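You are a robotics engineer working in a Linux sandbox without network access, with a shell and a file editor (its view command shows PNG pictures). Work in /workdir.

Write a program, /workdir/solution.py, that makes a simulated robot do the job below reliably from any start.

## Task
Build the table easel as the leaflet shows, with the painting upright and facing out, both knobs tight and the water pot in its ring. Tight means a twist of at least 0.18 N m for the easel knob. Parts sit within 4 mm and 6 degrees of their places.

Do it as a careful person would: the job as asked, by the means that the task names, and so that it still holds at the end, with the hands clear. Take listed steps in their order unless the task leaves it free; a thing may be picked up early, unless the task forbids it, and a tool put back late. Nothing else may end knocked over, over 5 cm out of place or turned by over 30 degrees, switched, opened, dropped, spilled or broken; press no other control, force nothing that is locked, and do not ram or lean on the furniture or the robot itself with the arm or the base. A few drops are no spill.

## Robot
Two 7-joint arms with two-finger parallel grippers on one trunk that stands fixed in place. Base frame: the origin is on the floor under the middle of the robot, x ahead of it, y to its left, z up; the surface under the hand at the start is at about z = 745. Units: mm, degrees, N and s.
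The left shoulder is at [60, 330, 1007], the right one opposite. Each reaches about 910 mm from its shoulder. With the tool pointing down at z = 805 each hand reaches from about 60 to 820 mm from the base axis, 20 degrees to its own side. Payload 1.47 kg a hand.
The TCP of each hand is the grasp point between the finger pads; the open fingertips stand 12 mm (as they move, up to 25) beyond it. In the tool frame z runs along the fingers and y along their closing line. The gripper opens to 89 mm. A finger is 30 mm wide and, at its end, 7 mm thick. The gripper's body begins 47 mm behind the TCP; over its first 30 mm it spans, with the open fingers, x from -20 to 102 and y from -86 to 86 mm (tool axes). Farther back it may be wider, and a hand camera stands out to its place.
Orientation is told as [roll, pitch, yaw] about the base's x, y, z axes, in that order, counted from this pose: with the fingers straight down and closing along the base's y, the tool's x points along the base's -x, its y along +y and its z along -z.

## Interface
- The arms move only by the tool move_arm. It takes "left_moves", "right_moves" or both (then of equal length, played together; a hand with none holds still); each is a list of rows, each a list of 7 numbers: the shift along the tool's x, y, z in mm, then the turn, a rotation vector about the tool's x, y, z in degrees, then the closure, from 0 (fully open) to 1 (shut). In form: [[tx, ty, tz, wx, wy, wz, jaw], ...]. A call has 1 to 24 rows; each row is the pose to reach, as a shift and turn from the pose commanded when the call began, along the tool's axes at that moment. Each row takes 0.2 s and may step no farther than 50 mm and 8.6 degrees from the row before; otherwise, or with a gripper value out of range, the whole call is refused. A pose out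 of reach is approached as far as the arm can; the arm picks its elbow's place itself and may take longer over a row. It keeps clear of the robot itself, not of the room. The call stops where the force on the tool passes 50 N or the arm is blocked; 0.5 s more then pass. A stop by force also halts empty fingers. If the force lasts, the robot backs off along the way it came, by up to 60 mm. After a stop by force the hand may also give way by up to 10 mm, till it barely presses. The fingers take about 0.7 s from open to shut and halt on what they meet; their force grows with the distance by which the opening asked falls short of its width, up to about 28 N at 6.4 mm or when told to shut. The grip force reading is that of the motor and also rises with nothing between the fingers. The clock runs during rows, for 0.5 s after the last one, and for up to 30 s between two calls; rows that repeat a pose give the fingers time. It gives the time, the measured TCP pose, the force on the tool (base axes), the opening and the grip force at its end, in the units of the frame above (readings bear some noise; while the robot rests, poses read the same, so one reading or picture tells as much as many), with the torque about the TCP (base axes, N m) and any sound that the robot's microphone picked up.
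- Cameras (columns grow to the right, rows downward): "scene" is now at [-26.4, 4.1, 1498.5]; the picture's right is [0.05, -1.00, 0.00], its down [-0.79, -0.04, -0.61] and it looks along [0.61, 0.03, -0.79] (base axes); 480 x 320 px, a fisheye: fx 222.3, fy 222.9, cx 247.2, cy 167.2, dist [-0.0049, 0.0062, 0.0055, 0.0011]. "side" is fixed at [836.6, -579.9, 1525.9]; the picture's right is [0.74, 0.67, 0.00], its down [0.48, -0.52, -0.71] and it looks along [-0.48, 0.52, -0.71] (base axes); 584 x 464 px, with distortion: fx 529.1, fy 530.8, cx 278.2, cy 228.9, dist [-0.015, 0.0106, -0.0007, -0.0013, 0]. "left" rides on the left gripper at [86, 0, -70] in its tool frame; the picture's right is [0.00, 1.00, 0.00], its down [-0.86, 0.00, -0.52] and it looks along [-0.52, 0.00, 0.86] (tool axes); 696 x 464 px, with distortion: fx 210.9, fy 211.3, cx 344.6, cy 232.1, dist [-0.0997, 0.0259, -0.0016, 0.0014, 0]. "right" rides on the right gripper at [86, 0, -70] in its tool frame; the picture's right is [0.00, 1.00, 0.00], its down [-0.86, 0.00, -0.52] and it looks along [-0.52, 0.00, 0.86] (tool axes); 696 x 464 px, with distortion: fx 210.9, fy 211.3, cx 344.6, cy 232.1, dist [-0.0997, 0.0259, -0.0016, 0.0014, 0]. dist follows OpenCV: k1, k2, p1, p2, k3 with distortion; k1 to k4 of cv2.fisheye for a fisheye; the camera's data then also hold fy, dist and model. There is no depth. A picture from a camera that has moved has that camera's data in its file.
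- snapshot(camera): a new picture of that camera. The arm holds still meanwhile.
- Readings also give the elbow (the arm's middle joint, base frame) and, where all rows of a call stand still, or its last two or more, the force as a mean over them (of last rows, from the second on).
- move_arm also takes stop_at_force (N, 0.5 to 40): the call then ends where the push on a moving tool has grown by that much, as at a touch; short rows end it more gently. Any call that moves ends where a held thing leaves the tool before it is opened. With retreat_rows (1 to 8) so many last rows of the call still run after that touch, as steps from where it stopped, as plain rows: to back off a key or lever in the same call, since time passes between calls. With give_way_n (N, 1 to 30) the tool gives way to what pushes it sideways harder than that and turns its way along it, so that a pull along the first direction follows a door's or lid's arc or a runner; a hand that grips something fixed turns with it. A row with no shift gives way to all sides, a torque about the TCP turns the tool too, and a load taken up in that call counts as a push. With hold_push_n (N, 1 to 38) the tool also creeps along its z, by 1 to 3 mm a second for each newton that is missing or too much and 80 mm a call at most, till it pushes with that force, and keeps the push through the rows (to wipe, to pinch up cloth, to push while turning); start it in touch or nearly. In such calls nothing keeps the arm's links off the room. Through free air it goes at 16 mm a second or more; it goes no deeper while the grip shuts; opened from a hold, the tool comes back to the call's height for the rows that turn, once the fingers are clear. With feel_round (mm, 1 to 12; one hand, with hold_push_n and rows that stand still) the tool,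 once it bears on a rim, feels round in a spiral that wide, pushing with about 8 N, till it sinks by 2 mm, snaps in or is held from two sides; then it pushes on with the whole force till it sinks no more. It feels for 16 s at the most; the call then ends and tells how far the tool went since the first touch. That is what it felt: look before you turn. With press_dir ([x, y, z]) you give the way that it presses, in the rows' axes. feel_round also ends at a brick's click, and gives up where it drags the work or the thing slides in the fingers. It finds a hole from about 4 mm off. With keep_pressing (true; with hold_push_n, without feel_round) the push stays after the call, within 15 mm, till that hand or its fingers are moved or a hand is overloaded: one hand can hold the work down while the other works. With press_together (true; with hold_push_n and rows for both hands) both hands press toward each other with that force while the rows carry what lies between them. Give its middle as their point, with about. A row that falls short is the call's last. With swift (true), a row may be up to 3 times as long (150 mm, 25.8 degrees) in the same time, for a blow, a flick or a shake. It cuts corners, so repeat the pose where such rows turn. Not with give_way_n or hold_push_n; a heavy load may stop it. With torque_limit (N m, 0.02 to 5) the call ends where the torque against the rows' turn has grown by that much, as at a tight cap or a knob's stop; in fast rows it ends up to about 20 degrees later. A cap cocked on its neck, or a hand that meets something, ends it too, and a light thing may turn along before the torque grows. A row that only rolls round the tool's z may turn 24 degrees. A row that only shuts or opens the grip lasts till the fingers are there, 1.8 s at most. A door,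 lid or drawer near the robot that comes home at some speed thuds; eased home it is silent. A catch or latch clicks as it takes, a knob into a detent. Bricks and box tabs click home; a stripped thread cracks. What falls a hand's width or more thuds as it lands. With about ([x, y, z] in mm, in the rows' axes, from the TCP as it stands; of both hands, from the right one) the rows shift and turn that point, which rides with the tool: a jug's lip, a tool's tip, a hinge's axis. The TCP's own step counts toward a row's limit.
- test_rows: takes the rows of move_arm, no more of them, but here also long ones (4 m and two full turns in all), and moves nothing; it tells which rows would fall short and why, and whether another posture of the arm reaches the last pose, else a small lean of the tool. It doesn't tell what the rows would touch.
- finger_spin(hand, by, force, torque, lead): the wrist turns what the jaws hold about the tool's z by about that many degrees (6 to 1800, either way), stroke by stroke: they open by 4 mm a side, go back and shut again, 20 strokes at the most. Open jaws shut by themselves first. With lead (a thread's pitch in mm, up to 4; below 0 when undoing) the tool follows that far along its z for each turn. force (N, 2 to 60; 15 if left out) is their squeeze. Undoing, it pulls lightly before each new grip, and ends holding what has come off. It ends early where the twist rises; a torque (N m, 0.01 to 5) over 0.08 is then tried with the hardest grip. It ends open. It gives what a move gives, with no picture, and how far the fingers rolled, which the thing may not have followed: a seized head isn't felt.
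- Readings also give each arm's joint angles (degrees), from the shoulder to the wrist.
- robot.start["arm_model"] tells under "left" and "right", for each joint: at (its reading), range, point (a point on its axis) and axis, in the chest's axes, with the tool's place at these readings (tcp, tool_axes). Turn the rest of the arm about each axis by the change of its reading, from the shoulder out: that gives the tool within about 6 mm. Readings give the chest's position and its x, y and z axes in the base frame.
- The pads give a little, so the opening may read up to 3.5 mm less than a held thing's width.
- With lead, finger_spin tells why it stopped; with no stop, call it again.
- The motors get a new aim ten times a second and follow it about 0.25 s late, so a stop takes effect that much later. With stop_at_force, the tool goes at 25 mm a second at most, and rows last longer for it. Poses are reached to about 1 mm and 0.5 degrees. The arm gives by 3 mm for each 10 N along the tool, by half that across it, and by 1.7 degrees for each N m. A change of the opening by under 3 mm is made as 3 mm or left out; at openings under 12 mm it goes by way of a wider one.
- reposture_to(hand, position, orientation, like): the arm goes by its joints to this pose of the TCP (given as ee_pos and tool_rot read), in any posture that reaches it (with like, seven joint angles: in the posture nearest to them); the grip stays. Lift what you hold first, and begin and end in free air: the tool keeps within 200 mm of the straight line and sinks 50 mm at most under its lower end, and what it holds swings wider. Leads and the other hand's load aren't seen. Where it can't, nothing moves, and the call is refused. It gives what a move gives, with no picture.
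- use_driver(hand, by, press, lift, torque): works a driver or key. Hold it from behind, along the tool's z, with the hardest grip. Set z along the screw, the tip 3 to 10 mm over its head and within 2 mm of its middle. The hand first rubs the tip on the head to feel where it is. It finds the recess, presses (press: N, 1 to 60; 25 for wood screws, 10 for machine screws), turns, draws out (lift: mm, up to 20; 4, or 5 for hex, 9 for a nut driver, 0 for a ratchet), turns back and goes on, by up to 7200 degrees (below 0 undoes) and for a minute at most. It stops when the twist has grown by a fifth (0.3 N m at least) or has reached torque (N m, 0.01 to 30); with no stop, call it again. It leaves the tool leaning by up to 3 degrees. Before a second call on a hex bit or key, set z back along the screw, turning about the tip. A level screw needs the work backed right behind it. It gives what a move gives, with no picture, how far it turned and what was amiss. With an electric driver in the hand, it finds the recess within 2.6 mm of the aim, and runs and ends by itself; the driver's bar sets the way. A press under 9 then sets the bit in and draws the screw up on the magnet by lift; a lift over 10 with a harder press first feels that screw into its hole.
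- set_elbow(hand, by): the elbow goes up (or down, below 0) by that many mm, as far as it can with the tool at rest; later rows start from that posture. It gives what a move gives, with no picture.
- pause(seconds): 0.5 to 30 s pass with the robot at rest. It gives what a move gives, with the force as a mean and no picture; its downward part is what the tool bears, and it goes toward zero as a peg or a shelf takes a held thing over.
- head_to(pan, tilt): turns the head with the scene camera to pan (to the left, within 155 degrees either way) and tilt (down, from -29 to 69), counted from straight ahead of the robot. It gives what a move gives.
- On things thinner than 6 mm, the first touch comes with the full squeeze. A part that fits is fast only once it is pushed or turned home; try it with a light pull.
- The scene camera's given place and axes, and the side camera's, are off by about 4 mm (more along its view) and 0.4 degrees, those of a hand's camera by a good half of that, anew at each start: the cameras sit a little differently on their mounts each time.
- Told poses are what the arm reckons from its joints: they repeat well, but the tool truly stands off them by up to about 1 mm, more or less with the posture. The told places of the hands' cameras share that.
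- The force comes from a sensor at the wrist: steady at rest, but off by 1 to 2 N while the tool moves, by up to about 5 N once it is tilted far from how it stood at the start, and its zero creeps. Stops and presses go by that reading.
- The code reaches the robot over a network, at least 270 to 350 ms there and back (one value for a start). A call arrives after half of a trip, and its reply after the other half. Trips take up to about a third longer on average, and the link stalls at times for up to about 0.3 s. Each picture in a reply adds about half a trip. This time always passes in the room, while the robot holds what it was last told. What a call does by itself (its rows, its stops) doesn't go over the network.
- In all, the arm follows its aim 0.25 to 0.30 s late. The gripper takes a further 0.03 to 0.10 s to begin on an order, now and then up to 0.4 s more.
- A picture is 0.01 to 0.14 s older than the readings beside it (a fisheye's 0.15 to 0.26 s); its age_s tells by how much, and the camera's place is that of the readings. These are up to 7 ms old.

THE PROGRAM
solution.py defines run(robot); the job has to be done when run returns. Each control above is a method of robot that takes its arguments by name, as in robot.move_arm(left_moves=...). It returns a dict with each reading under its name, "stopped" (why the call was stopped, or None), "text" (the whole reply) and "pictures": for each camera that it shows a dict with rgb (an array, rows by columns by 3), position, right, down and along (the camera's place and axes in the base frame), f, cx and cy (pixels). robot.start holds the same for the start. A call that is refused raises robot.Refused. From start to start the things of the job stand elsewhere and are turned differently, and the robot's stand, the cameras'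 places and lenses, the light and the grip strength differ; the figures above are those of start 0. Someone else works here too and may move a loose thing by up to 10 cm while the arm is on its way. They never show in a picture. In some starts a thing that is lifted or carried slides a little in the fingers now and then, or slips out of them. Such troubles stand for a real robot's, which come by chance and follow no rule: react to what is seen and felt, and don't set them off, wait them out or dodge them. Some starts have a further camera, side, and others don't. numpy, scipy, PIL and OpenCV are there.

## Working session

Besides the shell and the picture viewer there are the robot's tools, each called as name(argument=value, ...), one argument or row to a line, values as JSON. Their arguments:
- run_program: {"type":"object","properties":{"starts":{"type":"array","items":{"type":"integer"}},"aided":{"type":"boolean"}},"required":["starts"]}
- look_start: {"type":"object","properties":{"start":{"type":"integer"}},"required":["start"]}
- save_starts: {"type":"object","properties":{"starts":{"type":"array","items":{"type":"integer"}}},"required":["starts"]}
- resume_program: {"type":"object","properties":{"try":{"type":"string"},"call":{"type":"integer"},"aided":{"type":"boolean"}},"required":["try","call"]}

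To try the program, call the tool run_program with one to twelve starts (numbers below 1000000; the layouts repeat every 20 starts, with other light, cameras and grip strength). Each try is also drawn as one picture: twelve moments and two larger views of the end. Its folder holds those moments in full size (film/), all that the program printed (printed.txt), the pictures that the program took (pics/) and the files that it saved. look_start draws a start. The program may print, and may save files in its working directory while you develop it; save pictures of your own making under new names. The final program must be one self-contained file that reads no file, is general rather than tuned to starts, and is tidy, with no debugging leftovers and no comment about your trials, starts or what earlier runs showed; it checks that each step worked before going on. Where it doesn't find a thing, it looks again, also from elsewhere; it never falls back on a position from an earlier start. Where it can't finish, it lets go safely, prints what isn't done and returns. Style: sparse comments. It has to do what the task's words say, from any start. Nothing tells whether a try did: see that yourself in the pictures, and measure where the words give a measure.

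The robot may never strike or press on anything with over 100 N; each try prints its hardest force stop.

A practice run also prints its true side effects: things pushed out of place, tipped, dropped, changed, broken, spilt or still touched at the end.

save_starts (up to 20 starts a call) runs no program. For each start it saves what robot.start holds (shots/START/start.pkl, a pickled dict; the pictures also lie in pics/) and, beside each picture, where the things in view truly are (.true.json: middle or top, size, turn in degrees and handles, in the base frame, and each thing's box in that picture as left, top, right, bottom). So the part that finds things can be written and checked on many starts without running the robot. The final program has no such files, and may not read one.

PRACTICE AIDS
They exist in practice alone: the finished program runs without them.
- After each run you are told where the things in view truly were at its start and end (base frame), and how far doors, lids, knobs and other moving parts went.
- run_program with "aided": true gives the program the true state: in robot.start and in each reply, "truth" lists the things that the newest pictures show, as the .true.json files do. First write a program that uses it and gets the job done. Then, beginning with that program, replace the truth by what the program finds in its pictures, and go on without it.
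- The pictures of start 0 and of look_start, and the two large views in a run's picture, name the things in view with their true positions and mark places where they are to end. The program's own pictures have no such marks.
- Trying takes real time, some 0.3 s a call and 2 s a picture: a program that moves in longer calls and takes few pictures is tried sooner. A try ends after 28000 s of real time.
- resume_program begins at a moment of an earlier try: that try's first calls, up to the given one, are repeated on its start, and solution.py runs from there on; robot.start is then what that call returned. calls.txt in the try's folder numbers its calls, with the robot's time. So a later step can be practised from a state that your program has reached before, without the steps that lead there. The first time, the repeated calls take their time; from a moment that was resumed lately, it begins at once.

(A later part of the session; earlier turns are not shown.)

```bash
cd /workdir/dev/src; cat d_parts.py e_search.py f_arm.py
```

```text
# ---------------------------------------------------------------- the kit (origins on the underside, front is -y)

class Kind(Shape):
    """A shape with a name, the number of turns that leave it alike and the other ways in which it may lie.

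    paint is its colour throughout, or pairs of a colour and of points just outside its surface.
    """

    def __init__(self, name, paint, fold, tipped, *solids, **details):
        super().__init__(*solids, **details)
        self.name, self.paint, self.fold = name, paint, fold
        self.rests = [np.eye(4)] + [turn(axis, degrees) for axis, degrees in tipped]
        self.alike = [turn(EZ, 360 * i / fold) for i in range(fold)]
        self.cells = lattice(self.hull, 3 * self.spacing)

    def painted(self, eye):
        if isinstance(self.paint, int):
            return [(self.paint, self.cells)]
        return [(colour, points[~self.hides(points, eye)]) for colour, points in self.paint]


class Obstacle(Shape):
    """Boxes to keep clear of."""

    def __init__(self, boxes):
        self.hull = self.opaque = np.array(boxes)
        self.bounds, self.cylinders = np.array([self.hull[:, 0].min(0), self.hull[:, 1].max(0)]), ()


class Thing:
    """Something on the table. Once it is built in, seat is its pose on the base."""

    def __init__(self, kind, pose, merit=0.0):
        self.kind, self.pose, self.merit, self.seat, self.failed_grasps = kind, pose, merit, None, []

    @property
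    def middle(self):
        return apply(self.pose, self.kind.middle)

    def settle(self, pose):
        """Takes on a pose that was seen. A round thing can't rest with a slight lean."""
        self.pose, axis = pose, pose[:3, 2]
        if self.kind.fold == ROUND and abs(axis[2]) > 0.99:
            self.pose = about(self.middle, aligning(axis, np.sign(axis[2]) * EZ)) @ pose


def circle(radius, z, count=8):
    return np.array([apply(turn(EZ, 360 * i / count), [radius, 0, z]) for i in range(count)])


TABLE, SPAN, SOCKET_Y, RING_Y = 745.0, 55.0, 14.0, -61.0
SIDES, ROUND, SMALL = (-1, 1), 24, 40
HOLES = [square(s * SPAN, 0, 16.5) for s in SIDES]
FLOWERS = [(WHITE, np.linspace([-60, 0, 121], [60, 0, 121], 9)), (GREEN, np.linspace([-60, -8, 23], [60, -8, 23], 9)),
           (BLUE, np.linspace([-60, -8, 114], [60, -8, 114], 9)), (YELLOW, circle(11, -8)[:, [0, 2, 1]] + 82 * EZ)]
ROLLED = [(EX, 90), (EX, -90), (EX, 180)]

BASE = Kind("base", OAK, 1, [],
            [piece for s in SIDES for piece in pierced(box(s * 39, s * 71, -89, 89, 0, 28),
                                                       square(s * SPAN, SOCKET_Y, 15.6, 6))]
            + [box(-39, 39, -89, 89, 0, 6), box(-39, 39, 54, 84, 0, 22), box(-39, 39, -86, -36, 0, 18)],
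            rims=[(0, RING_Y, 18, 18.5, 1)], spacing=4)
UPRIGHT = Kind("upright",
               [(OAK, np.concatenate([circle(7.7, z, 4) for z in (80, 120, 160, 200, 208)] + [circle(4.3, 218.2)])),
                (STEEL, np.concatenate([circle(3.1, z, 6) for z in (221, 227, 233)]))], 4, [(EY, 90)],
               [square(0, 0, 15, 0, 210), square(0, 0, 10, 217.9, 218)], [(0, 0, 2.9, 218, 237)],
               fillers=[square(0, 0, 12.5, 210, 214), square(0, 0, 10, 214, 218)])
STUD = Shape([square(0, 0, 15, 203, 210)], [(0, 0, 2.9, 218, 236.8)], fillers=UPRIGHT.opaque, spacing=1.5)
RISER = Kind("riser", WALNUT, 4, [(EY, 90)], pierced(square(0, 0, 32, 0, 22), square(0, 0, 16.5)), spacing=2)
LEDGE = Kind("ledge", OAK, 1, ROLLED, pierced(box(-90, 90, -13, 18, 0, 24), *HOLES)
             + [box(-90, 90, -38, -13, 0, 12), box(-90, 90, -38, -31, 0, 20)])
PAINTING = Kind("painting", FLOWERS, 1, [(EX, -90)], [box(-75, 75, -6.5, 6.5, 0, 120)], spacing=4)
CLAMP = Kind("clamp bar", WALNUT, 1, ROLLED, pierced(box(-75, 75, -13, 13, 5, 35), *HOLES)
             + [box(-75, 75, -40, -13, 9, 18), box(-75, 75, -40, -35, 0, 18)])
RAIL = Kind("head rail", OAK, 2, [(EX, 90)], [box(-75, 75, -12, 12, 0, 10)],
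            rims=[(s * SPAN, 0, 3.75, z, up) for s in SIDES for z, up in ((0, -1), (10, 1))])
KNOB = Kind("knob", [(WALNUT, np.r_[circle(14.2, 12), circle(8, 24), circle(12, 3.8)]), (YELLOW, circle(6.5, -0.2, 12))],
            ROUND, [(EY, 90), (EY, 180)], cylinders=[(0, 0, 9, 0, 4), (0, 0, 14, 4, 19)],
            rims=[(0, 0, 3.8, 0, -1)], dome=6, spacing=2)
POT = Kind("water pot", [(BLUE, np.r_[circle(17.2, 10), circle(17.2, 26), circle(16, 36.2), circle(9, -0.2)])],
           ROUND, [(EY, 90), (EY, 180)], cylinders=[(0, 0, 17, 0, 36)], rims=[(0, 0, 14.5, 36, 1)])
BOARD = Kind("board", PALE, 2, [], [box(-120, 120, -150, 150, 0, 8)], spacing=10)
LEAFLET = Obstacle([box(-235, 235, -10, 305, -200, 10)])
HOLDER = Obstacle([box(-60, 60, -17.5, 17.5, 0, 25)])
SLOT = Obstacle([box(-56, 56, s * 9, s * 17, 0, 18) for s in SIDES])


# ---------------------------------------------------------------- finding things on the table

SURE, LIKELY = 0.58, 0.14


def nearest_views(views, point, count):
    showing = [view for view in views if view.shows(point[None])[0]]
    return sorted(showing, key=lambda view: length(view.eye - point))[:count]


def overlap(kind, pose, thing):
    return (gap_to(thing.kind.hull, apply(inverse(thing.pose) @ pose, kind.cells)) < 1).mean()


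def outlines(things):
    return [(thing.kind, thing.pose) for thing in things]


def likeness(kind, pose, views, others=()):
    """How like the thing the views look there (0 to 1), and the weight of the evidence for just this pose."""
    share, shown = agreement(kind, pose, views, others)
    matches = np.concatenate([view.match(colour, apply(pose, points)) for view in views
                              for colour, points in kind.painted(apply(inverse(pose), view.eye))] + [[0.3]])
    return share * (0.3 + 0.7 * matches.mean()), shown * (share - 0.35) + 2 * (matches - 0.3).sum() * (
        not isinstance(kind.paint, int))


def best_fit(kind, poses, views, others, freedom=slack(5, 6)):
    poses = [fit(kind, pose, views, freedom, (4, 2.5, 1.5), others) for pose in poses]
    rated = np.array([likeness(kind, pose, views, others) for pose in poses])
    best = rated[:, 1].argmax()
    return Thing(kind, poses[best], rated[best, 0])


def polish(thing, views, others):
    """Fits from the thing's pose and from a little beside it, till that leads nowhere else."""
    kind, nudges = thing.kind, [np.eye(4)]
    for axis, side in itertools.product(np.eye(3), SIDES):
        lever = length(np.cross(kind.points - kind.middle, axis)).max()
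        nudges += [shift(*8 * side * axis), about(kind.middle, turn(axis, side * min(400 / lever, 28)))]
    sight = unit(thing.middle - np.mean([view.eye for view in views], axis=0))
    leaps = [shift(*depth * sight) for depth in (0, -20, -10, 10, 20)] + [about(thing.middle, turn(EZ, 180 / kind.fold))]
    thing = best_fit(kind, [leap @ thing.pose for leap in leaps], views, others)
    for _ in range(4):
        before, thing = thing, best_fit(kind, [thing.pose @ nudge for nudge in nudges], views, others)
        if thing.merit < before.merit + 0.01:
            break
    return thing


def grades(values):
    return np.clip(15 * values + 0.5, 0, 15).astype(np.uint8)


class Chart:
    """Edges and colours of several views, laid over one another on level sheets above the table.

    A sheet has a layer for each colour, one for upright edges and one for each direction of level edges.
    """

    CELL, STEP, UPRIGHT, LEVEL, TURNS = 3.0, 4.0, 9, 10, 16

    def __init__(self, views, low, high, table):
        self.views, self.low, self.table, self.sheets = views, np.array(low, float), table, {}
        self.size = 4 * np.ceil((np.array(high) - low) / self.CELL / 4).astype(int)
        self.sights = [self.sight(view) for view in views]
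        top = np.uint8(self.sheet(0)[GREY] + self.sheet(0)[PALE] > 8)
        top = cv2.morphologyEx(top, cv2.MORPH_OPEN, np.ones((7, 7)))
        self.top = cv2.fillConvexPoly(top, cv2.convexHull(cv2.findNonZero(top)), 1) if top.any() else top + 1

    @staticmethod
    def sight(view):
        """A picture of brightness, of tint, and of where the hand and its load leave the sight free."""
        height, width = view.rgb.shape[:2]
        pixels = np.stack(np.meshgrid(np.arange(3.5, width, 8), np.arange(3.5, height, 8)), -1)
        free = view.shows(view.eye + 400 * view.rays(pixels)).reshape(pixels.shape[:2]).astype(np.float32)
        red, green, blue = cv2.split(cv2.GaussianBlur(view.tones.astype(np.float32), (0, 0), 0.6))
        return (1000 * cv2.merge([green, 1.7 * (red - blue), cv2.resize(free, (width, height))])).astype(np.int16)

    def sheet(self, height):
        level = round(height / self.STEP)
        if level not in self.sheets:
            self.sheets[level] = self.lay(self.table + level * self.STEP)
        return self.sheets[level]

    def lay(self, z):
        cells = self.low + self.CELL * (4 * np.moveaxis(np.indices(self.size // 4), 0, -1) + 1.5)
        points = np.dstack([cells, np.full(cells.shape[:2], z)])
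        total, level, upright, colours = 0.3, 0, 0, 0
        for view, sight in zip(self.views, self.sights):
            ray = points - view.eye
            grid, way, weight = (cv2.resize(np.float32(part), None, fx=4, fy=4)
                                 for part in (view.project(points), unit(ray[..., :2]), (400 / length(ray)) ** 3))
            *tones, free = cv2.split(cv2.remap(sight, grid, None, cv2.INTER_LINEAR))
            weight *= free > 990
            tensor = sum((cv2.Scharr(tone, cv2.CV_32F, 0, 1) + 1j * cv2.Scharr(tone, cv2.CV_32F, 1, 0)) ** 2
                         for tone in tones)
            edges = tensor * (-weight / (np.abs(tensor) + 2800 ** 2))
            total, level = total + weight, level + edges
            upright = upright + (edges * (way[..., 0] - 1j * way[..., 1]) ** 2).real
            colours = colours + weight[..., None] * cv2.remap(view.colours, grid, None, cv2.INTER_NEAREST)
        edges = [upright] + [(level * np.complex64(np.exp(-2j * np.pi * i / self.TURNS))).real
                             for i in range(self.TURNS)]
        edges = [grades(layer / total) for layer in edges]
        return ([grades(layer / (255 * total)) for layer in cv2.split(colours)]
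                + [(layer + cv2.dilate(layer, None) + 1) // 2 for layer in edges])

    def marks(self, kind, rest):
        """What the sheets should show of a thing lying so: groups of marks, each a point, a layer and a direction."""
        eye = apply(inverse(rest), [1, 2, 9000])
        points, tangents = kind.outline(eye)
        points, tangents = apply(rest, points), tangents @ rest[:3, :3].T
        below = (length(points[:, None, :2] - points[:, :2]) < 0.7 * kind.spacing) & (points[:, 2:] < points[:, 2] - 2)
        level = (np.abs(tangents[:, 2]) < 0.5) & ~below.any(1) & (points[:, 2] < 150)
        lengthwise = np.abs(tangents[:, 0]) > 0.7
        groups = [[(point, self.LEVEL, heading(tangent)) for point, tangent in zip(points[chosen], tangents[chosen])]
                  for chosen in (level & lengthwise, level & ~lengthwise)]
        upright = apply(rest, kind.points[np.abs(kind.tangents @ rest[2, :3]) > 0.99])
        groups.append([(point - EZ * (point[2] % 40), self.UPRIGHT, None) for point in upright if point[2] > 80])
        groups.append([(point - EZ * (point[2] > 40) * wrap(point[2], 40), colour, None)
                       for colour, spots in kind.painted(eye) for point in apply(rest, spots)])
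        choose = np.random.default_rng(0).permutation
        return [[group[i] for i in choose(len(group))[:17]] for group in groups if group]

    def gather(self, marks, yaw, lift):
        """For each cell, how well the marks are borne out if the thing lies there."""
        total = np.zeros(self.size, np.uint8)
        offsets = np.round(apply(turn(EZ, yaw), [mark[0] for mark in marks])[:, :2] / self.CELL).astype(int)
        windows = np.c_[np.maximum(-offsets, 0), np.maximum(offsets, 0), np.maximum(self.size - np.abs(offsets), 0)]
        for (point, layer, way), (a, b, c, d, h, w) in zip(marks, windows.tolist()):
            layer += 0 if way is None else round((way + yaw) / 180 * self.TURNS) % self.TURNS
            total[a:a + h, b:b + w] += self.sheet(point[2] + lift)[layer][c:c + h, d:d + w]
        return cv2.LUT(total, np.float32(np.log(np.arange(256) / (15 * len(marks)) + 0.1)))

    def guesses(self, kind, rests, lifts):
        """Scores and poses of the places that look most like the thing, the best first."""
        found = []
        for rest in rests:
            rest = shift(*-apply(rest, kind.middle)[:2], -kind.lowest(rest)) @ rest
            period = 360 / kind.fold if abs(rest[2, 2]) > 0.99 else 360
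            yaws = np.linspace(0, period, int(np.ceil(period * min(kind.radius, 150) / 340)), endpoint=False)
            groups, trials = self.marks(kind, rest), list(itertools.product(yaws, lifts))
            best, which = np.full(self.size, -99, np.float32), np.zeros(self.size, np.int16)
            for index, trial in enumerate(trials):
                score = sum(self.gather(marks, *trial) for marks in groups)
                which[score > best] = index
                best = np.maximum(best, score)
            best = np.exp(best / len(groups)) * self.top
            for _ in range(14):
                i, j = np.unravel_index(best.argmax(), best.shape)
                yaw, lift = trials[which[i, j]]
                place = [*self.low + self.CELL * np.array([i, j]), self.table + lift]
                found.append((float(best[i, j]), flat(place, yaw) @ rest))
                best[max(i - 7, 0):i + 8, max(j - 7, 0):j + 8] = 0
        return sorted(found, key=lambda guess: -guess[0])

    def find(self, kind, count, known, rests):
        """The things of this kind that the views show, besides the known ones."""
        lifts = (0,) if kind is BOARD else (0, 8, 16)
        solid = [thing for thing in known if thing.kind is not BOARD]
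        guesses = [pose for _, pose in self.guesses(kind, rests, lifts)
                   if all(overlap(kind, pose, thing) < 0.15 for thing in solid)]
        found = []
        for _ in range(count + 4):
            if not guesses or sum(thing.merit > SURE for thing in found) >= count:
                break
            middle = apply(guesses[0], kind.middle)
            views = nearest_views(self.views, middle, 4)
            poses = [pose for pose in guesses if length(apply(pose, kind.middle) - middle) < 16]
            poses += [about(middle, turn(EZ, 180)) @ pose for pose in poses if kind.fold == 1 or abs(pose[2, 2]) < 0.5]
            found.append(best_fit(kind, poses, views, outlines(solid)))
            guesses = [guess for guess in guesses if length(apply(guess, kind.middle) - middle) >= 16
                       and (found[-1].merit < SURE or overlap(kind, guess, found[-1]) < 0.15)]
        things = []
        for thing in sorted(found, key=lambda thing: -thing.merit):
            if thing.merit > LIKELY and all(overlap(kind, thing.pose, other) < 0.15 for other in things):
                things.append(thing)
        return things[:count]

    def cloth(self):
        """A cover for the large yellow patches, which are not of the kit."""
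        patches = cv2.morphologyEx(np.uint8(self.sheet(32)[YELLOW] > 8), cv2.MORPH_OPEN, np.ones((15, 15)))
        places = self.low + self.CELL * (6 * np.argwhere(patches[3::6, 3::6]) + 3)
        cover = [square(x, y, 40, 0, 75) for x, y in places]
        return [Thing(Obstacle(cover), shift(z=self.table))] if cover else []


def find_leaflet(views):
    """The leaflet leans behind the kit: its foot is a long step from the table's grey up to white."""
    points = lattice([box(500, 980, -600, 600, TABLE, TABLE)], 3).reshape(160, 400, 3)
    steps, total = 0, 0.5
    for view in views:
        pixels = np.float32(view.project(points))
        tones, grey = np.log(np.maximum(view.sample(pixels), 5)), cv2.remap(view.colours[..., GREY], pixels, None, 1)
        shown = view.shows(points)
        shown &= np.roll(shown, 5, 0) & np.roll(shown, -3, 0)
        rise = cv2.dilate((np.roll(tones, -1, 0) - np.roll(tones, 1, 0)).min(2), np.ones((3, 1)))
        steps, total = steps + shown * (ramp(rise, 0.02, 0.12) * np.roll(grey, 5, 0) / 255 - 0.2), total + shown
    found = []
    for yaw in np.arange(-40, 41, 1.5):
        end = np.round(70 * turn(EZ, yaw)[1::-1, 1]).astype(int)
        line = cv2.line(np.zeros((141, 141)), (70 - end).tolist(), (70 + end).tolist(), 1)
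        score = cv2.filter2D(steps / total, -1, line / line.sum(), borderType=cv2.BORDER_CONSTANT)
        found.append((score.max(), yaw, score.argmax()))
    score, yaw, cell = max(found)
    return [Thing(LEAFLET, flat(points.reshape(-1, 3)[cell], yaw - 90) @ turn(EX, 62))] if score > 0.15 else []


# ---------------------------------------------------------------- the arms

OPEN, UPPER_ARM, FOREARM, WRIST_OFFSET, HAND_LENGTH = 88.8, 297.7, 351.2, 76.0, 247.0
SLIDING = slack([3, 0.3, 3], [0.3, 2, 0.3])
IDLE_HAND = Obstacle([box(-60, 120, -80, 80, -300, 25)])


class Mishap(Exception):
    """A step went wrong and may be tried again."""


class Defeat(Exception):
    """A step can't be done."""


def reach_of_tips(width):
    return np.sqrt(55 ** 2 - (width / 2 - 8.9) ** 2) - 30


def hand_shape(width):
    """What the hand hides from its camera."""
    tip, half = reach_of_tips(width), width / 2
    return Obstacle([box(-16, 16, s * half, s * (half + 14), tip - 40, tip) for s in SIDES]
                    + [box(-14, 14, s * 0.85 * half, s * (half + 46), -70, tip - 38) for s in SIDES]
                    + [box(-20, 32, -54, 54, -150, -42)])


def hand_balls(width):
    """Balls (x, y, z, radius) that cover the gripper, its camera and the wrist."""
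    tip, half = reach_of_tips(width), width / 2
    side = np.array([(x, half + 3.5, tip - 3.5, 3.5) for x in (-12, -4, 4, 12)]
                    + [(x, half + 6.5, tip - z, 7) for x in (-8.5, 0, 8.5) for z in (14, 24, 34)]
                    + [(0, half + 11, tip - 46, 15), (0, half + 26, tip - 61, 17), (5, 29, -70, 27), (0, 18, -110, 38)])
    return np.r_[side, side * [1, -1, 1, 1], [(5, 0, -70, 27), (-39, 0, -91, 24), (92, 0, -79, 26), (60, 0, -105, 22),
                                              (0, 0, -150, 45), (0, 0, -195, 55), (0, 0, -250, 58)]]


def load_balls(kind, hold):
    cells = apply(hold, lattice([kind.bounds], 16))
    return np.c_[cells, np.full(len(cells), 9.0)]


class Arm:
    """aim is the commanded pose, load the thing in the fingers and hold its pose in the tool's axes."""

    def __init__(self, robot, hand):
        self.robot, self.hand, self.reply = robot, hand, robot.start
        model = robot.start["arm_model"][hand]
        self.shoulder = robot.start["chest position"] + np.array(model["point"][0]) @ robot.start["chest axes"]
        self.side, self.sense = np.sign(self.shoulder[1]), np.sign(np.dot(model["axis"][6], model["tool_axes"][2]))
        self.mount, self.aim, self.opening = [np.eye(4)], self.pose, OPEN
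        self.aside = tool_pose([250, self.side * 530, TABLE + 315], 180)
        self.load = self.hold = self.sighting = None

    def read(self, name):
        return np.array(self.reply[f"{self.hand}_{name}"], float)

    @property
    def pose(self):
        roll, pitch, yaw = self.read("tool_rot")
        return flat(self.read("ee_pos"), yaw) @ turn(EY, pitch) @ turn(EX, roll) @ DOWN

    @property
    def roll(self):
        return self.sense * self.read("joint angles")[6]

    @property
    def wound_up(self):
        """Whether the elbow has swung so far that the first joint is near its end."""
        return abs(self.read("joint angles")[0]) > 140

    def bearing(self, point):
        return heading(point - self.shoulder)

    def posture(self, poses):
        """With the elbow up: points on the forearm, the last joint's roll, and how near the arm is to its limits."""
        x, z = poses[:, :3, 0], poses[:, :3, 2]
        flange = poses[:, :3, 3] - HAND_LENGTH * z - self.shoulder
        forearm = unit(flange * [1, 1, 0])
        for _ in range(4):
            out = across(forearm, z)
            wrist = flange - WRIST_OFFSET * out
            span, line = length(wrist), unit(wrist)
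            up = across(EZ, line)
            dip = np.arccos(np.clip((FOREARM ** 2 + span ** 2 - UPPER_ARM ** 2) / (2 * FOREARM * span), -1, 1))[:, None]
            forearm = np.cos(dip + 0.22) * line - np.sin(dip + 0.22) * up
        to_elbow = FOREARM * (np.sin(dip) * up - np.cos(dip) * line)
        links = self.shoulder + wrist[:, None] + np.linspace(0, 0.6, 4)[:, None] * to_elbow[:, None]
        roll = np.degrees(np.arctan2(dot(np.cross(out, x), z), dot(out, x)))
        limits = np.c_[ramp(span, 585, 644), ramp(span, 230, 100), ramp(dot(forearm, z), 0.85, 0.99),
                       ramp(dot(across(z, forearm), across(up, forearm)), -0.4, 0.3), ramp(np.abs(roll), 110, 160)]
        return links, roll, limits

    def call(self, control, **arguments):
        try:
            self.reply = control(**arguments)
        except self.robot.Refused as refusal:
            raise Mishap(f"a move of the {self.hand} arm was refused") from refusal

    def raise_elbow(self):
        if abs(self.read("joint angles")[2]) > 20:
            with contextlib.suppress(Mishap):
                self.call(self.robot.set_elbow, hand=self.hand, by=300)

    def play(self, poses, **limits):
        """Runs through the poses, a row each. Tells whether it was stopped on the way."""
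        for first in range(0, len(poses), 24):
            start, batch = self.aim, poses[first:first + 24]
            steps = [inverse(start) @ pose for pose in batch]
            rows = np.array([[*step[:3, 3], *turn_vector(step), 1 - self.opening / OPEN] for step in steps])
            self.call(self.robot.move_arm, **{self.hand + "_moves": rows.tolist()}, **limits)
            self.aim, stopped = batch[-1], self.reply["stopped"]
            if stopped and "row's line" in stopped:
                way = (self.aim - start)[:3, 3]
                self.aim = blend(start, self.aim, (self.pose - start)[:3, 3] @ way / (way @ way + 1e-6))
            if distance(self.aim, self.pose) > 6 or angle_between(self.aim, self.pose) > 4:
                self.aim, stopped = self.pose, True
            elif stopped and "row's line" not in stopped:
                self.aim = self.pose
            if self.load and self.read("width") < 3:
                lost, self.load = self.load, None
                lost.pose = self.pose @ self.hold
                lost.pose = raised(lost.pose, TABLE + 8 - lost.kind.lowest(lost.pose))
                raise Mishap(f"the {lost.kind.name} slipped out of the fingers")
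            if stopped:
                return True
        return False

    def go(self, *goals, step=40.0, **limits):
        poses = [self.aim]
        for goal in goals:
            start = poses[-1]
            count = int(max(distance(start, goal) / step, angle_between(start, goal) / 8)) + 1
            poses += [blend(start, goal, (i + 1) / count) for i in range(count)]
        return self.play(poses[1:], **limits)

    def put(self, *goals, **limits):
        """Takes the load through these poses."""
        return self.go(*[goal @ inverse(self.hold) for goal in goals], **limits)

    def feel(self, goal, force=2.5, step=2.0):
        """Takes the load toward the goal till it touches. Tells how far above the goal it ends."""
        self.put(goal, step=step, stop_at_force=force)
        return (self.pose @ self.hold - goal)[2, 3]

    def spin(self, by, step, sink=0.0, **limits):
        """Sinks along the tool's z, then rolls round it."""
        start = self.aim @ shift(z=sink)
        return self.play([start @ turn(EZ, angle) for angle in np.linspace(0, by, int(abs(by) / step) + 2)], **limits)

    def grip(self, opening):
        if opening and self.load:
            self.load.pose, self.load = self.pose @ self.hold, None
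        self.opening = min(opening, OPEN)
        self.play([self.aim])

    def let_go(self, opening, *retreat):
        self.grip(opening)
        self.go(*retreat, step=20)

    def take(self, thing, hold, others):
        """Notes where and how clearly the thing shows in the fingers before it is lifted."""
        view = self.look()
        others = others + [view.blockers.pop()[:2]]
        pose = fit(thing.kind, self.pose @ hold, [view], SLIDING, (5, 3, 1.5), others)
        self.load, self.hold = thing, hold
        self.sighting = inverse(view.pose) @ pose, agreement(thing.kind, pose, [view], others)[0]

    def look(self, reply=None):
        view = View((reply or self.robot.snapshot(camera=self.hand))["pictures"][self.hand], self.mount)
        hand = hand_shape(self.read("width")), self.pose
        if self.load:
            self.follow_load(view, [hand])
            view.blockers.append((self.load.kind, self.load.pose, 2.5))
        view.blockers.append((*hand, 2.5))
        return view

    def follow_load(self, view, hand):
        """If the load no longer shows where it did when it was taken, finds how it has slid in the fingers."""
        kind, before, clearness = self.load.kind, view.pose @ self.sighting[0], self.sighting[1]

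        def share(pose):
            return agreement(kind, pose, [view], hand)[0]

        for doubt, drops, pivots in ((0.82, (0, 6, 12), (0,)), (0.5, range(0, 60, 7), (0, -6, 6, -12, 12, -20, 20))):
            if share(before) < doubt * clearness:
                starts = [about(self.pose[:3, 3], turn(self.pose[:3, 1], pivot)) @ raised(before, -drop)
                          for drop in drops for pivot in pivots]
                starts = [fit(kind, start, [view], 1.7 * SLIDING, (12, 7), hand) for start in starts]
                slid = best_fit(kind, [before] + starts, [view], hand, SLIDING).pose
                if share(slid) > max(0.8 * clearness, share(before) + 0.1):
                    self.hold = self.hold @ inverse(before) @ slid
                    self.sighting = inverse(view.pose) @ slid, clearness
                    break
        self.load.pose = self.pose @ self.hold
```

```bash
cd /workdir/dev/src; cat g_bench.py h_handling.py
```

```text
# ---------------------------------------------------------------- the table and the ways across it

KIT = {BASE: 1, UPRIGHT: 2, PAINTING: 1, LEDGE: 1, CLAMP: 1, RAIL: 1, POT: 1, RISER: 2, KNOB: 2}
LEAST_MERIT = {PAINTING: 0.16, POT: 0.22, UPRIGHT: 0.28, BASE: 0.35, RAIL: 0.38}
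AREA, OVERHEAD, STUD_TIP = ((150, -620), (860, 580)), TABLE + 300, 243.5
STATIONS = {"left": ((390, 330), (520, 370), (580, 60), (320, 110)),
            "right": ((300, -340), (600, -350), (540, -130), (360, -70))}
UNSEEN = Obstacle([box(190, 1100, -900, 900, 0, 265)])


class Bench:
    """What is known of the things on the table: parts of the kit, boards, and fixtures to keep clear of."""

    def __init__(self, robot):
        self.arms = [Arm(robot, hand) for hand in HANDS]
        self.first_views = [arm.look(robot.start) for arm in self.arms]
        self.parts, self.boards, self.fixtures = [], [], [Thing(UNSEEN, shift(z=TABLE))]
        self.station_shifts = itertools.cycle((0, 45, -45))

    def loose(self, kind):
        return [part for part in self.parts if part.kind is kind and part.seat is None]

    def built_in(self, *kinds):
        return [part for part in self.parts if part.seat is not None and part.kind in (kinds or KIT)]

    def standing(self, *besides):
        return [part for part in self.parts if part not in besides and all(part is not arm.load for arm in self.arms)]

    @property
    def base(self):
        if not self.loose(BASE):
            raise Mishap("the base is not to be seen")
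        return self.loose(BASE)[0]

    def move_base(self, pose):
        self.base.pose = pose
        for part in self.built_in():
            part.pose = pose @ part.seat

    def gaps(self, arm, poses, balls, ignored=None):
        """For each pose, how far each ball of the hand and forearm is from anything else; and the balls' radii."""
        links = arm.posture(poses)[0]
        centres = np.concatenate([balls[:, :3] @ poses[:, :3, :3].mT + poses[:, None, :3, 3], links], 1).reshape(-1, 3)
        sizes = np.r_[balls[:, 3], np.full(links.shape[1], 55.0)]
        radii = np.tile(sizes, len(poses))
        gaps = np.minimum(centres[:, 2] - radii - TABLE - 18 * (radii > 20), 50)
        others = [Thing(IDLE_HAND, other.aside) for other in self.arms if other is not arm]
        for thing in self.standing(ignored) + self.boards + self.fixtures + others:
            local = apply(inverse(thing.pose), centres)
            near = gap_to(thing.kind.bounds[None], local) - radii < gaps
            gaps[near] = np.minimum(gaps[near], gap_to(thing.kind.hull, local[near]) - radii[near])
        return gaps.reshape(len(poses), -1), sizes

    def awkwardness(self, arm, poses, balls, ignored=None):
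        """For each pose, 0 where it is easy, a few where it is tight, and over 100 where it can't be taken."""
        listed = np.reshape(poses, (-1, 4, 4))
        limits, (gaps, radii) = arm.posture(listed)[2], self.gaps(arm, listed, balls, ignored)
        tight = ramp(gaps, 2 + 0.8 * radii, -2).max(1)
        cost = (2 * (limits ** 2).sum(1) + 5 * tight ** 2 + 8 * ramp(gaps.min(1), 1, -2)
                + 100 * (np.maximum(limits.max(1), tight) >= 1))
        return cost.reshape(np.shape(poses)[:-2])

    @staticmethod
    def cover(arm):
        if arm.load:
            return np.r_[hand_balls(arm.read("width")), load_balls(arm.load.kind, arm.hold)]
        return hand_balls(arm.opening)

    @staticmethod
    def routes(arm, goal):
        """Ways to the goal, plain ones ahead of winding ones. The hand turns the way that its last joint allows."""
        start, end = (np.r_[pose[:3, 3], lean_and_yaw(pose)] for pose in (arm.aim, goal))
        spin = arm.roll - arm.posture(goal[None])[1][0] + arm.bearing(end[:3]) - arm.bearing(start[:3])
        end[6] = start[6] + spin + wrap(end[6] - start[6] - spin)
        straight, low = np.array([start, start, (start + end) / 2, end, end]), max(start[2], end[2])
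        heights = [low] + [z for z in TABLE + np.arange(120, 420, 35) if z > low + 10]
        plain = [straight]
        for z, detour in itertools.product(heights, np.r_[np.zeros((1, 3)), circle(90, 0, 6), circle(190, 0, 6)]):
            plain.append(straight.copy())
            plain[-1][1:4, 2] = z
            plain[-1][2, :3] += detour
        chance, winding = np.random.default_rng(0), np.tile(straight, (300, 1, 1))
        winding[:, 1:4, :2] += chance.normal(0, [[45], [130], [45]], (300, 3, 2))
        winding[:, 1:4, 2] += chance.uniform(0, 200, (300, 3))
        winding[:, 1:4, 3:6] *= chance.uniform(-0.5, 1, (300, 3, 1))
        for corners in sorted(plain, key=lambda way: length(np.diff(way[:, :3], axis=0)).sum()) + list(winding):
            steps = []
            for a, b in zip(corners, corners[1:]):
                count = int(np.ceil(max(length((b - a)[:3]) / 35, length((b - a)[3:]) / 6.5) - 0.01))
                steps += list(np.linspace(a, b, count + 1)[1:])
            yield np.array([placed(turn(step[3:6]) @ turn(EZ, step[6]) @ DOWN, step[:3]) for step in steps[:-1] + [end]])

    def route(self, arm, goal):
        balls, best, best_margin = self.cover(arm), None, -99
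        ends = np.array([arm.aim, goal])
        at_ends = self.gaps(arm, ends, balls)[0].min(1)
        for poses in self.routes(arm, goal):
            if arm.posture(poses)[2][:, :2].max() < 1:
                gaps = self.gaps(arm, poses, balls)[0].min(1)
                wanted = (at_ends - 2 + 0.15 * length(poses[:, None, :3, 3] - ends[:, :3, 3])).min(1)
                margin = (gaps - np.minimum(wanted, 18)).min()
                if margin >= 0:
                    return poses
                if margin > best_margin and (gaps > np.minimum(wanted, 4)).all():
                    best, best_margin = poses, margin
        if best is None:
            raise Mishap(f"there is no free way for the {arm.hand} hand")
        return best

    def drive(self, arm, goal):
        if arm.play(self.route(arm, goal)) and arm.play(self.route(arm, goal)):
            raise Mishap(f"the {arm.hand} hand is held up on its way")
        astray = distance(arm.aim, arm.pose) > 1.5 or angle_between(arm.aim, arm.pose) > 0.8
        arm.aim = blend(arm.aim, arm.pose, 1 if astray else 0.25)

    def park(self, arm):
        if distance(arm.aim, arm.aside) > 10:
            self.drive(arm, arm.aside)
            arm.raise_elbow()

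    def travel(self, arm, goal):
        self.park(self.arms[arm is self.arms[0]])
        for _ in range(2):
            if arm.wound_up:
                self.park(arm)
            self.drive(arm, goal)
            if not arm.wound_up:
                break

    def look_from(self, arm, poses, count):
        """Views from the first of the poses that can be taken, if need be from higher up."""
        choices = np.array([[raised(pose, height) for height in (0, 30, 70, 120, 170)] for pose in poses])
        costs = self.awkwardness(arm, choices, self.cover(arm)) + 0.4 * np.arange(5)
        views = []
        for i in np.argsort(np.maximum(costs.min(1), 2), kind="stable")[:count]:
            if costs[i].min() < 100:
                self.travel(arm, choices[i, costs[i].argmin()])
                views.append(arm.look())
        return views or [arm.look()]

    def overview(self):
        """Views of the whole table, each time from other places."""
        views, offset = [], next(self.station_shifts)
        for arm in self.arms:
            stations = [tool_pose([x - offset, y + arm.side * offset, OVERHEAD], 180) for x, y in STATIONS[arm.hand]]
            views += self.look_from(arm, stations, len(stations))
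        return views

    def take_stock(self, chart, kinds, fallen=False):
        """Finds the loose parts of these kinds afresh."""
        stale = [part for kind in kinds for part in self.loose(kind)]
        self.parts = [part for part in self.parts if part not in stale]
        for kind in kinds:
            rests = kind.rests if fallen or kind.radius < SMALL else kind.rests[:1]
            self.parts += chart.find(kind, KIT[kind] - len(self.built_in(kind)), self.parts, rests)

    def survey(self):
        for arm in self.arms:
            self.park(arm)
        views = self.overview()
        self.parts = []
        self.take_stock(Chart(views, *AREA, TABLE), (BASE, UPRIGHT, PAINTING))
        self.fixtures = find_leaflet(self.first_views + views)
        for arm in reversed(self.arms):
            self.calibrate(arm)
        chart = Chart(views, *AREA, TABLE)
        self.boards = [Thing(BOARD, flat([*board.middle[:2], TABLE], yaw_of(board.pose)))
                       for board in chart.find(BOARD, 2, [], BOARD.rests)]
        self.take_stock(chart, (UPRIGHT, PAINTING))
        self.parts += [Thing(SLOT, painting.pose) for painting in self.loose(PAINTING)]
        for a, b in itertools.combinations([upright.middle for upright in self.loose(UPRIGHT)], 2):
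            self.parts.append(Thing(HOLDER, flat([*(a + b)[:2] / 2, TABLE + 8], heading(a - b))))
        self.take_stock(chart, list(KIT)[3:])
        self.fixtures += chart.cloth()
        return True

    def calibrate(self, arm):
        """Finds how the camera sits on its mount, from views of the base all round."""
        base, stations = self.base, []
        for roll, pitch in ((0, -12), (120, 0), (55, 18), (-55, 18), (-120, 0)):
            yaw = arm.bearing(base.middle) + 180 + roll
            stations.append(tool_pose(base.middle, yaw, pitch) @ shift(0, 0, -150))
        views = self.look_from(arm, stations, len(stations))
        marks = lattice([BASE.bounds], 80)

        def misses(change, seen):
            found = [apply(view.told @ twist(change[:6]) @ pose, marks) for view, pose in zip(views, seen)]
            return np.r_[np.ravel(found - apply(base.pose @ twist(change[6:]), marks)) / 0.5, change[:6] / slack(2.5, 0.3)]

        for _ in range(2):
            seen = [inverse(view.pose) @ fit(BASE, base.pose, [view]) for view in views]
            change = least_squares(misses, np.zeros(12), loss="soft_l1", x_scale="jac", args=(seen,)).x
            arm.mount[0], pose = twist(change[:6]), base.pose @ twist(change[6:])
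            base.pose = flat(pose[:3, 3], yaw_of(pose))

    def locate(self, arm, thing, yaw):
        """Looks closely for the thing round about its last place. Gives the views."""
        kind, middle = thing.kind, thing.middle
        above = tool_pose(middle + 165 * EZ, yaw)
        offsets = (0, 50), (-30, -50), (60, 0), (-70, 0), (50, 90), (50, -90), (-70, 90), (-70, -90)
        views = self.look_from(arm, [above @ shift(*offset) for offset in offsets], 2)
        known = self.standing(thing) if kind is not BASE else self.standing(thing, *self.built_in())
        best = polish(thing, views, outlines(known))
        if best.merit < SURE or kind.fold == ROUND:
            reach = 130 + kind.radius
            chart = Chart(views, middle[:2] - reach, middle[:2] + reach, TABLE)
            chart.top[:] = 1
            found = [polish(other, views, outlines(known)) for other in chart.find(kind, 1, known, kind.rests)]
            best = max([best] + found, key=lambda other: other.merit)
        thing.merit = best.merit * (best.merit > LEAST_MERIT.get(kind, 0.44))
        if not thing.merit:
            raise Mishap(f"the {kind.name} is no longer where it was")
        thing.settle(best.pose)
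        return views

    def check_base(self, arm, views):
        """Brings the base's pose up to date. Tells whether it still stood where it was."""
        base, others = self.base, outlines(self.standing(self.base))
        pose = fit(BASE, base.pose, views, slack([5, 5, 0.2], [0.05, 0.05, 3]), others=others)
        share, shown = agreement(BASE, pose, views, others)
        stayed = share > 0.3 or shown < 20
        if not stayed:
            self.locate(arm, base, lean_and_yaw(arm.aim)[3])
        self.move_base(pose if share > 0.3 else base.pose)
        return stayed

    def check_studs(self, views):
        """The uprights have play in their sockets: finds how they lean."""
        for upright in self.built_in(UPRIGHT):
            foot, others = upright.seat[:3, 3], outlines(self.standing(upright))
            offsets = sorted(lattice([square(0, 0, 13, 0, 0)], 0.52), key=length)
            if agreement(STUD, upright.pose, views, others)[1] < 20:
                continue
            pose = sweep(STUD, [self.base.pose @ shift(*foot + offset) for offset in offsets], views, others)
            pose = fit(STUD, pose, views, slack([1, 1, 0.3], [0.01, 0.01, 2]), (1.5, 1.5), others)
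            tip = apply(inverse(self.base.pose) @ pose, [0, 0, 237.5])
            upright.seat = placed(aligning(EZ, unit(tip - foot)), foot)
        self.move_base(self.base.pose)


# ---------------------------------------------------------------- picking up and setting down

Grasp = collections.namedtuple("Grasp", "pose width opening cost")


def grasps(width, places, pitches, margins=(20, 11)):
    """Grasps across a part's y. A place is x, y and the height down to which the fingers reach."""
    found = []
    for (i, (x, y, z)), pitch, yaw, (j, margin) in itertools.product(enumerate(places), pitches, (0, 180),
                                                                     enumerate(margins)):
        height = z + 15 * (np.cos(np.radians(pitch)) + abs(np.sin(np.radians(pitch))))
        pose = tool_pose([x, y, height], yaw, pitch) @ shift(z=15 - reach_of_tips(width))
        found.append(Grasp(pose, width, width + margin, 1.2 * i + 0.8 * j + abs(pitch) / 25))
    return found


def rolling_grasps(kind, quarters):
    width = np.ptp(kind.bounds[:, 1])
    return [Grasp(tool_pose(kind.middle, 0, 90 * quarters + pitch) @ shift(z=5 - reach_of_tips(width)),
                  width, width + margin, abs(pitch) / 25 + (margin < 20))
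            for pitch in (0, -15, 15) for margin in (20, 11)]


def side_grasps(width, z):
    """Grasps for a post that lies on the table."""
    return [Grasp(tool_pose([0, 0, z], 0, pitch) @ turn(EZ, yaw) @ shift(z=beyond - reach_of_tips(width)),
                  width, width + 20, 4.0)
            for pitch, beyond in ((50, -5), (65, -1), (80, 3)) for yaw in (0, 180)]


PITCHES = (0, -12, 12, -25, 25)
GRASPS = {UPRIGHT: grasps(15, [(0, 0, 180)], PITCHES, (26,)) + side_grasps(15, 150) + side_grasps(15, 110),
          RISER: grasps(32, [(0, 0, 5), (0, 0, 12), (9, 0, 5)], PITCHES),
          LEDGE: grasps(56, [(0, -10, 4), (0, -10, 10)], PITCHES),
          PAINTING: grasps(13, [(0, 0, 86)], PITCHES, (26,)),
          CLAMP: grasps(26, [(0, 0, 20)], PITCHES),
          RAIL: grasps(24, [(0, 0, -3), (0, 0, 2)], PITCHES),
          KNOB: grasps(28, [(0, 0, 6), (0, 0, 11)], (0,)),
          POT: grasps(34, [(0, 0, 18)], (0, -15, 15, -25, 25, 35))}


class Handler(Bench):
    def pick_costs(self, arm, thing, grasp):
        """How awkward the grasp is for each of the thing's like turns."""
        tools = [thing.pose @ alike @ grasp.pose for alike in thing.kind.alike]
        ways = [[tool @ shift(z=-back) for back in (0, 12, 30, 65)] + [raised(tool, 45)] for tool in tools]
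        lean = np.array([1 + tool[2, 2] for tool in tools])
        failures = np.array([sum(angle_between(tool, other) < 20 for other in thing.failed_grasps) for tool in tools])
        return self.awkwardness(arm, ways, hand_balls(grasp.opening), thing).max(1) + 4 * lean + 2 * failures

    def place_costs(self, arm, thing, grasp, step):
        """For each of the thing's like turns, how awkward the step is, and how far above its seat the hand ends."""
        way = np.array([self.base.pose @ shift(*offset) @ step.seat for offset in step.way])
        tools = way @ np.array(thing.kind.alike)[:, None] @ grasp.pose
        costs = np.maximum.accumulate(self.awkwardness(arm, tools, hand_balls(grasp.width + 12), thing), axis=1)
        costs = costs + np.where(step.way[:, 2] > step.slide, 1000, 0.025 * step.way[:, 2])
        return costs.min(1), step.way[costs.argmin(1), 2]

    def choose(self, thing, choices, step=None):
        """The easiest way to take the thing: its cost, the arm, the grasp and the thing's like turn."""
        plans = []
        for arm, grasp in itertools.product(self.arms, choices):
            costs = self.pick_costs(arm, thing, grasp) + grasp.cost + ramp(arm.side * thing.middle[1], 0, -200)
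            if step and costs.min() < min([plan[0] for plan in plans] + [100]):
                costs = costs + self.place_costs(arm, thing, grasp, step)[0].min()
            plans.append((costs.min(), arm, grasp, thing.kind.alike[costs.argmin()]))
        return min(plans, key=lambda plan: plan[0])

    def plan(self, thing, step):
        """How to take the thing, and whether that lets the step follow at once."""
        quarters = round(tilt_of(thing.pose) / 90)
        if quarters and thing.kind.radius < SMALL:
            return *self.choose(thing, rolling_grasps(thing.kind, quarters)), False
        plan = self.choose(thing, GRASPS[thing.kind], step)
        return (*plan, True) if plan[0] < 100 else (*self.choose(thing, GRASPS[thing.kind]), False)

    def inspect(self, thing, step):
        """Looks closely at the thing with the hand that is likely to take it."""
        _, arm, grasp, alike, _ = self.plan(thing, step)
        return self.locate(arm, thing, lean_and_yaw(thing.pose @ alike @ grasp.pose)[3])

    def fetch(self, thing, step, views):
        """Picks the thing up for the step, or lays it where it can be picked up for it."""
        kind, others = thing.kind, outlines(self.standing(thing))
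        cost, arm, grasp, alike, ready = self.plan(thing, step)
        if cost >= 100:
            raise Mishap(f"no hand can get at the {kind.name}")
        thing.pose, arm.opening = thing.pose @ alike, grasp.opening
        self.travel(arm, thing.pose @ grasp.pose @ shift(z=-65))
        views = views + [arm.look()]
        thing.settle(fit(kind, thing.pose, views, slack(3, 3), (4, 2.5, 1.5), others))
        if likeness(kind, thing.pose, views[-1:], others)[0] < 0.4 * thing.merit:
            raise Mishap(f"the {kind.name} has moved")
        tool = thing.pose @ grasp.pose
        arm.go(tool @ shift(z=-55))
        arm.go(tool, step=5, stop_at_force=5)
        if distance(arm.pose, tool) < 4:
            arm.grip(0)
        if abs(arm.read("width") + 0.5 - grasp.width) > 3.5:
            arm.let_go(grasp.opening, arm.aim @ shift(z=-65))
            thing.failed_grasps.append(tool)
            raise Mishap(f"the fingers missed the {kind.name}")
        arm.take(thing, inverse(grasp.pose @ shift(*(inverse(tool) @ arm.pose)[:3, 3] * [1, 0, 1])), others)
        lifts = np.array([raised(arm.aim, height) for height in range(45, 230, 20)])
        free = self.gaps(arm, lifts, self.cover(arm))[0].min(1) > 0
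        arm.go(lifts[free.argmax()], step=12)
        if not ready:
            self.lay_ready(arm)

    def free_spot(self, arm, lying, sweep=()):
        """A frame on a board at which there is room for the load, lying so, and for the hand in these poses."""
        spots = np.array([board.pose @ flat([x, y, 8], yaw) for board in self.boards for x in (-80, -40, 0, 40, 80)
                          for y in (-62, 62) for yaw in range(0, 360, 30)]).reshape(-1, 1, 4, 4)
        tool, width = lying @ inverse(arm.hold), arm.read("width")
        costs = (self.awkwardness(arm, spots @ [raised(tool, 12), raised(tool, 50)], self.cover(arm)).max(1)
                 + self.awkwardness(arm, spots @ [raised(pose, 6) for pose in (tool, *sweep)], hand_balls(width + 30)).max(1)
                 + length(spots[:, 0, :2, 3] - [400, 0]) / 200)
        if not (costs < 100).any():
            raise Mishap(f"there is no room to lay the {arm.load.kind.name} down")
        return spots[costs.argmin(), 0]

    def lay_ready(self, arm):
        """Lays the load on a free spot. A small thing that lies wrong is there rolled upright between the fingertips."""
        thing, kind, width = arm.load, arm.load.kind, arm.read("width")
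        quarters = 2 - round(tilt_of(arm.hold) / 90)
        rolls = quarters * (kind.radius < SMALL)

        def lying(quarters):
            rest = turn(EY, -90 * quarters)
            return shift(*-apply(rest, kind.middle)[:2], -kind.lowest(rest)) @ rest

        def arc(start, end, height):
            return [tool_pose(height * EZ, 0, pitch) @ shift(z=3 - reach_of_tips(width))
                    for pitch in np.linspace(start, end, int(abs(end - start) / 7.5) + 2)]

        def height(quarters):
            return apply(lying(quarters), kind.middle)[2]

        clear = max(16, height(0) + 1, height(1) + 1)
        spot = self.free_spot(arm, lying(quarters), arc(-32, 58, clear)[::3] if rolls else ())
        self.travel(arm, raised(spot @ lying(quarters), 30) @ inverse(arm.hold))
        arm.look()
        arm.put(raised(spot @ lying(quarters), 12))
        arm.feel(raised(spot @ lying(quarters), -12))
        pitch = -np.degrees(np.arcsin(arm.aim[:3, 2] @ spot[:3, 0]))
        for left in range(rolls, 0, -1):
            arm.grip(width + 7)
            arm.go(*spot @ (arc(pitch, -32, clear + 1) + arc(-32, -32, height(left))))
            arm.grip(0)
            arm.go(*spot @ (arc(-32, 58, clear + 10) + arc(58, 58, clear)))
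            pitch = 58
        arm.let_go(width + 14, raised(arm.aim @ shift(z=-40), 20))
        thing.pose = spot @ lying(quarters - rolls)
```

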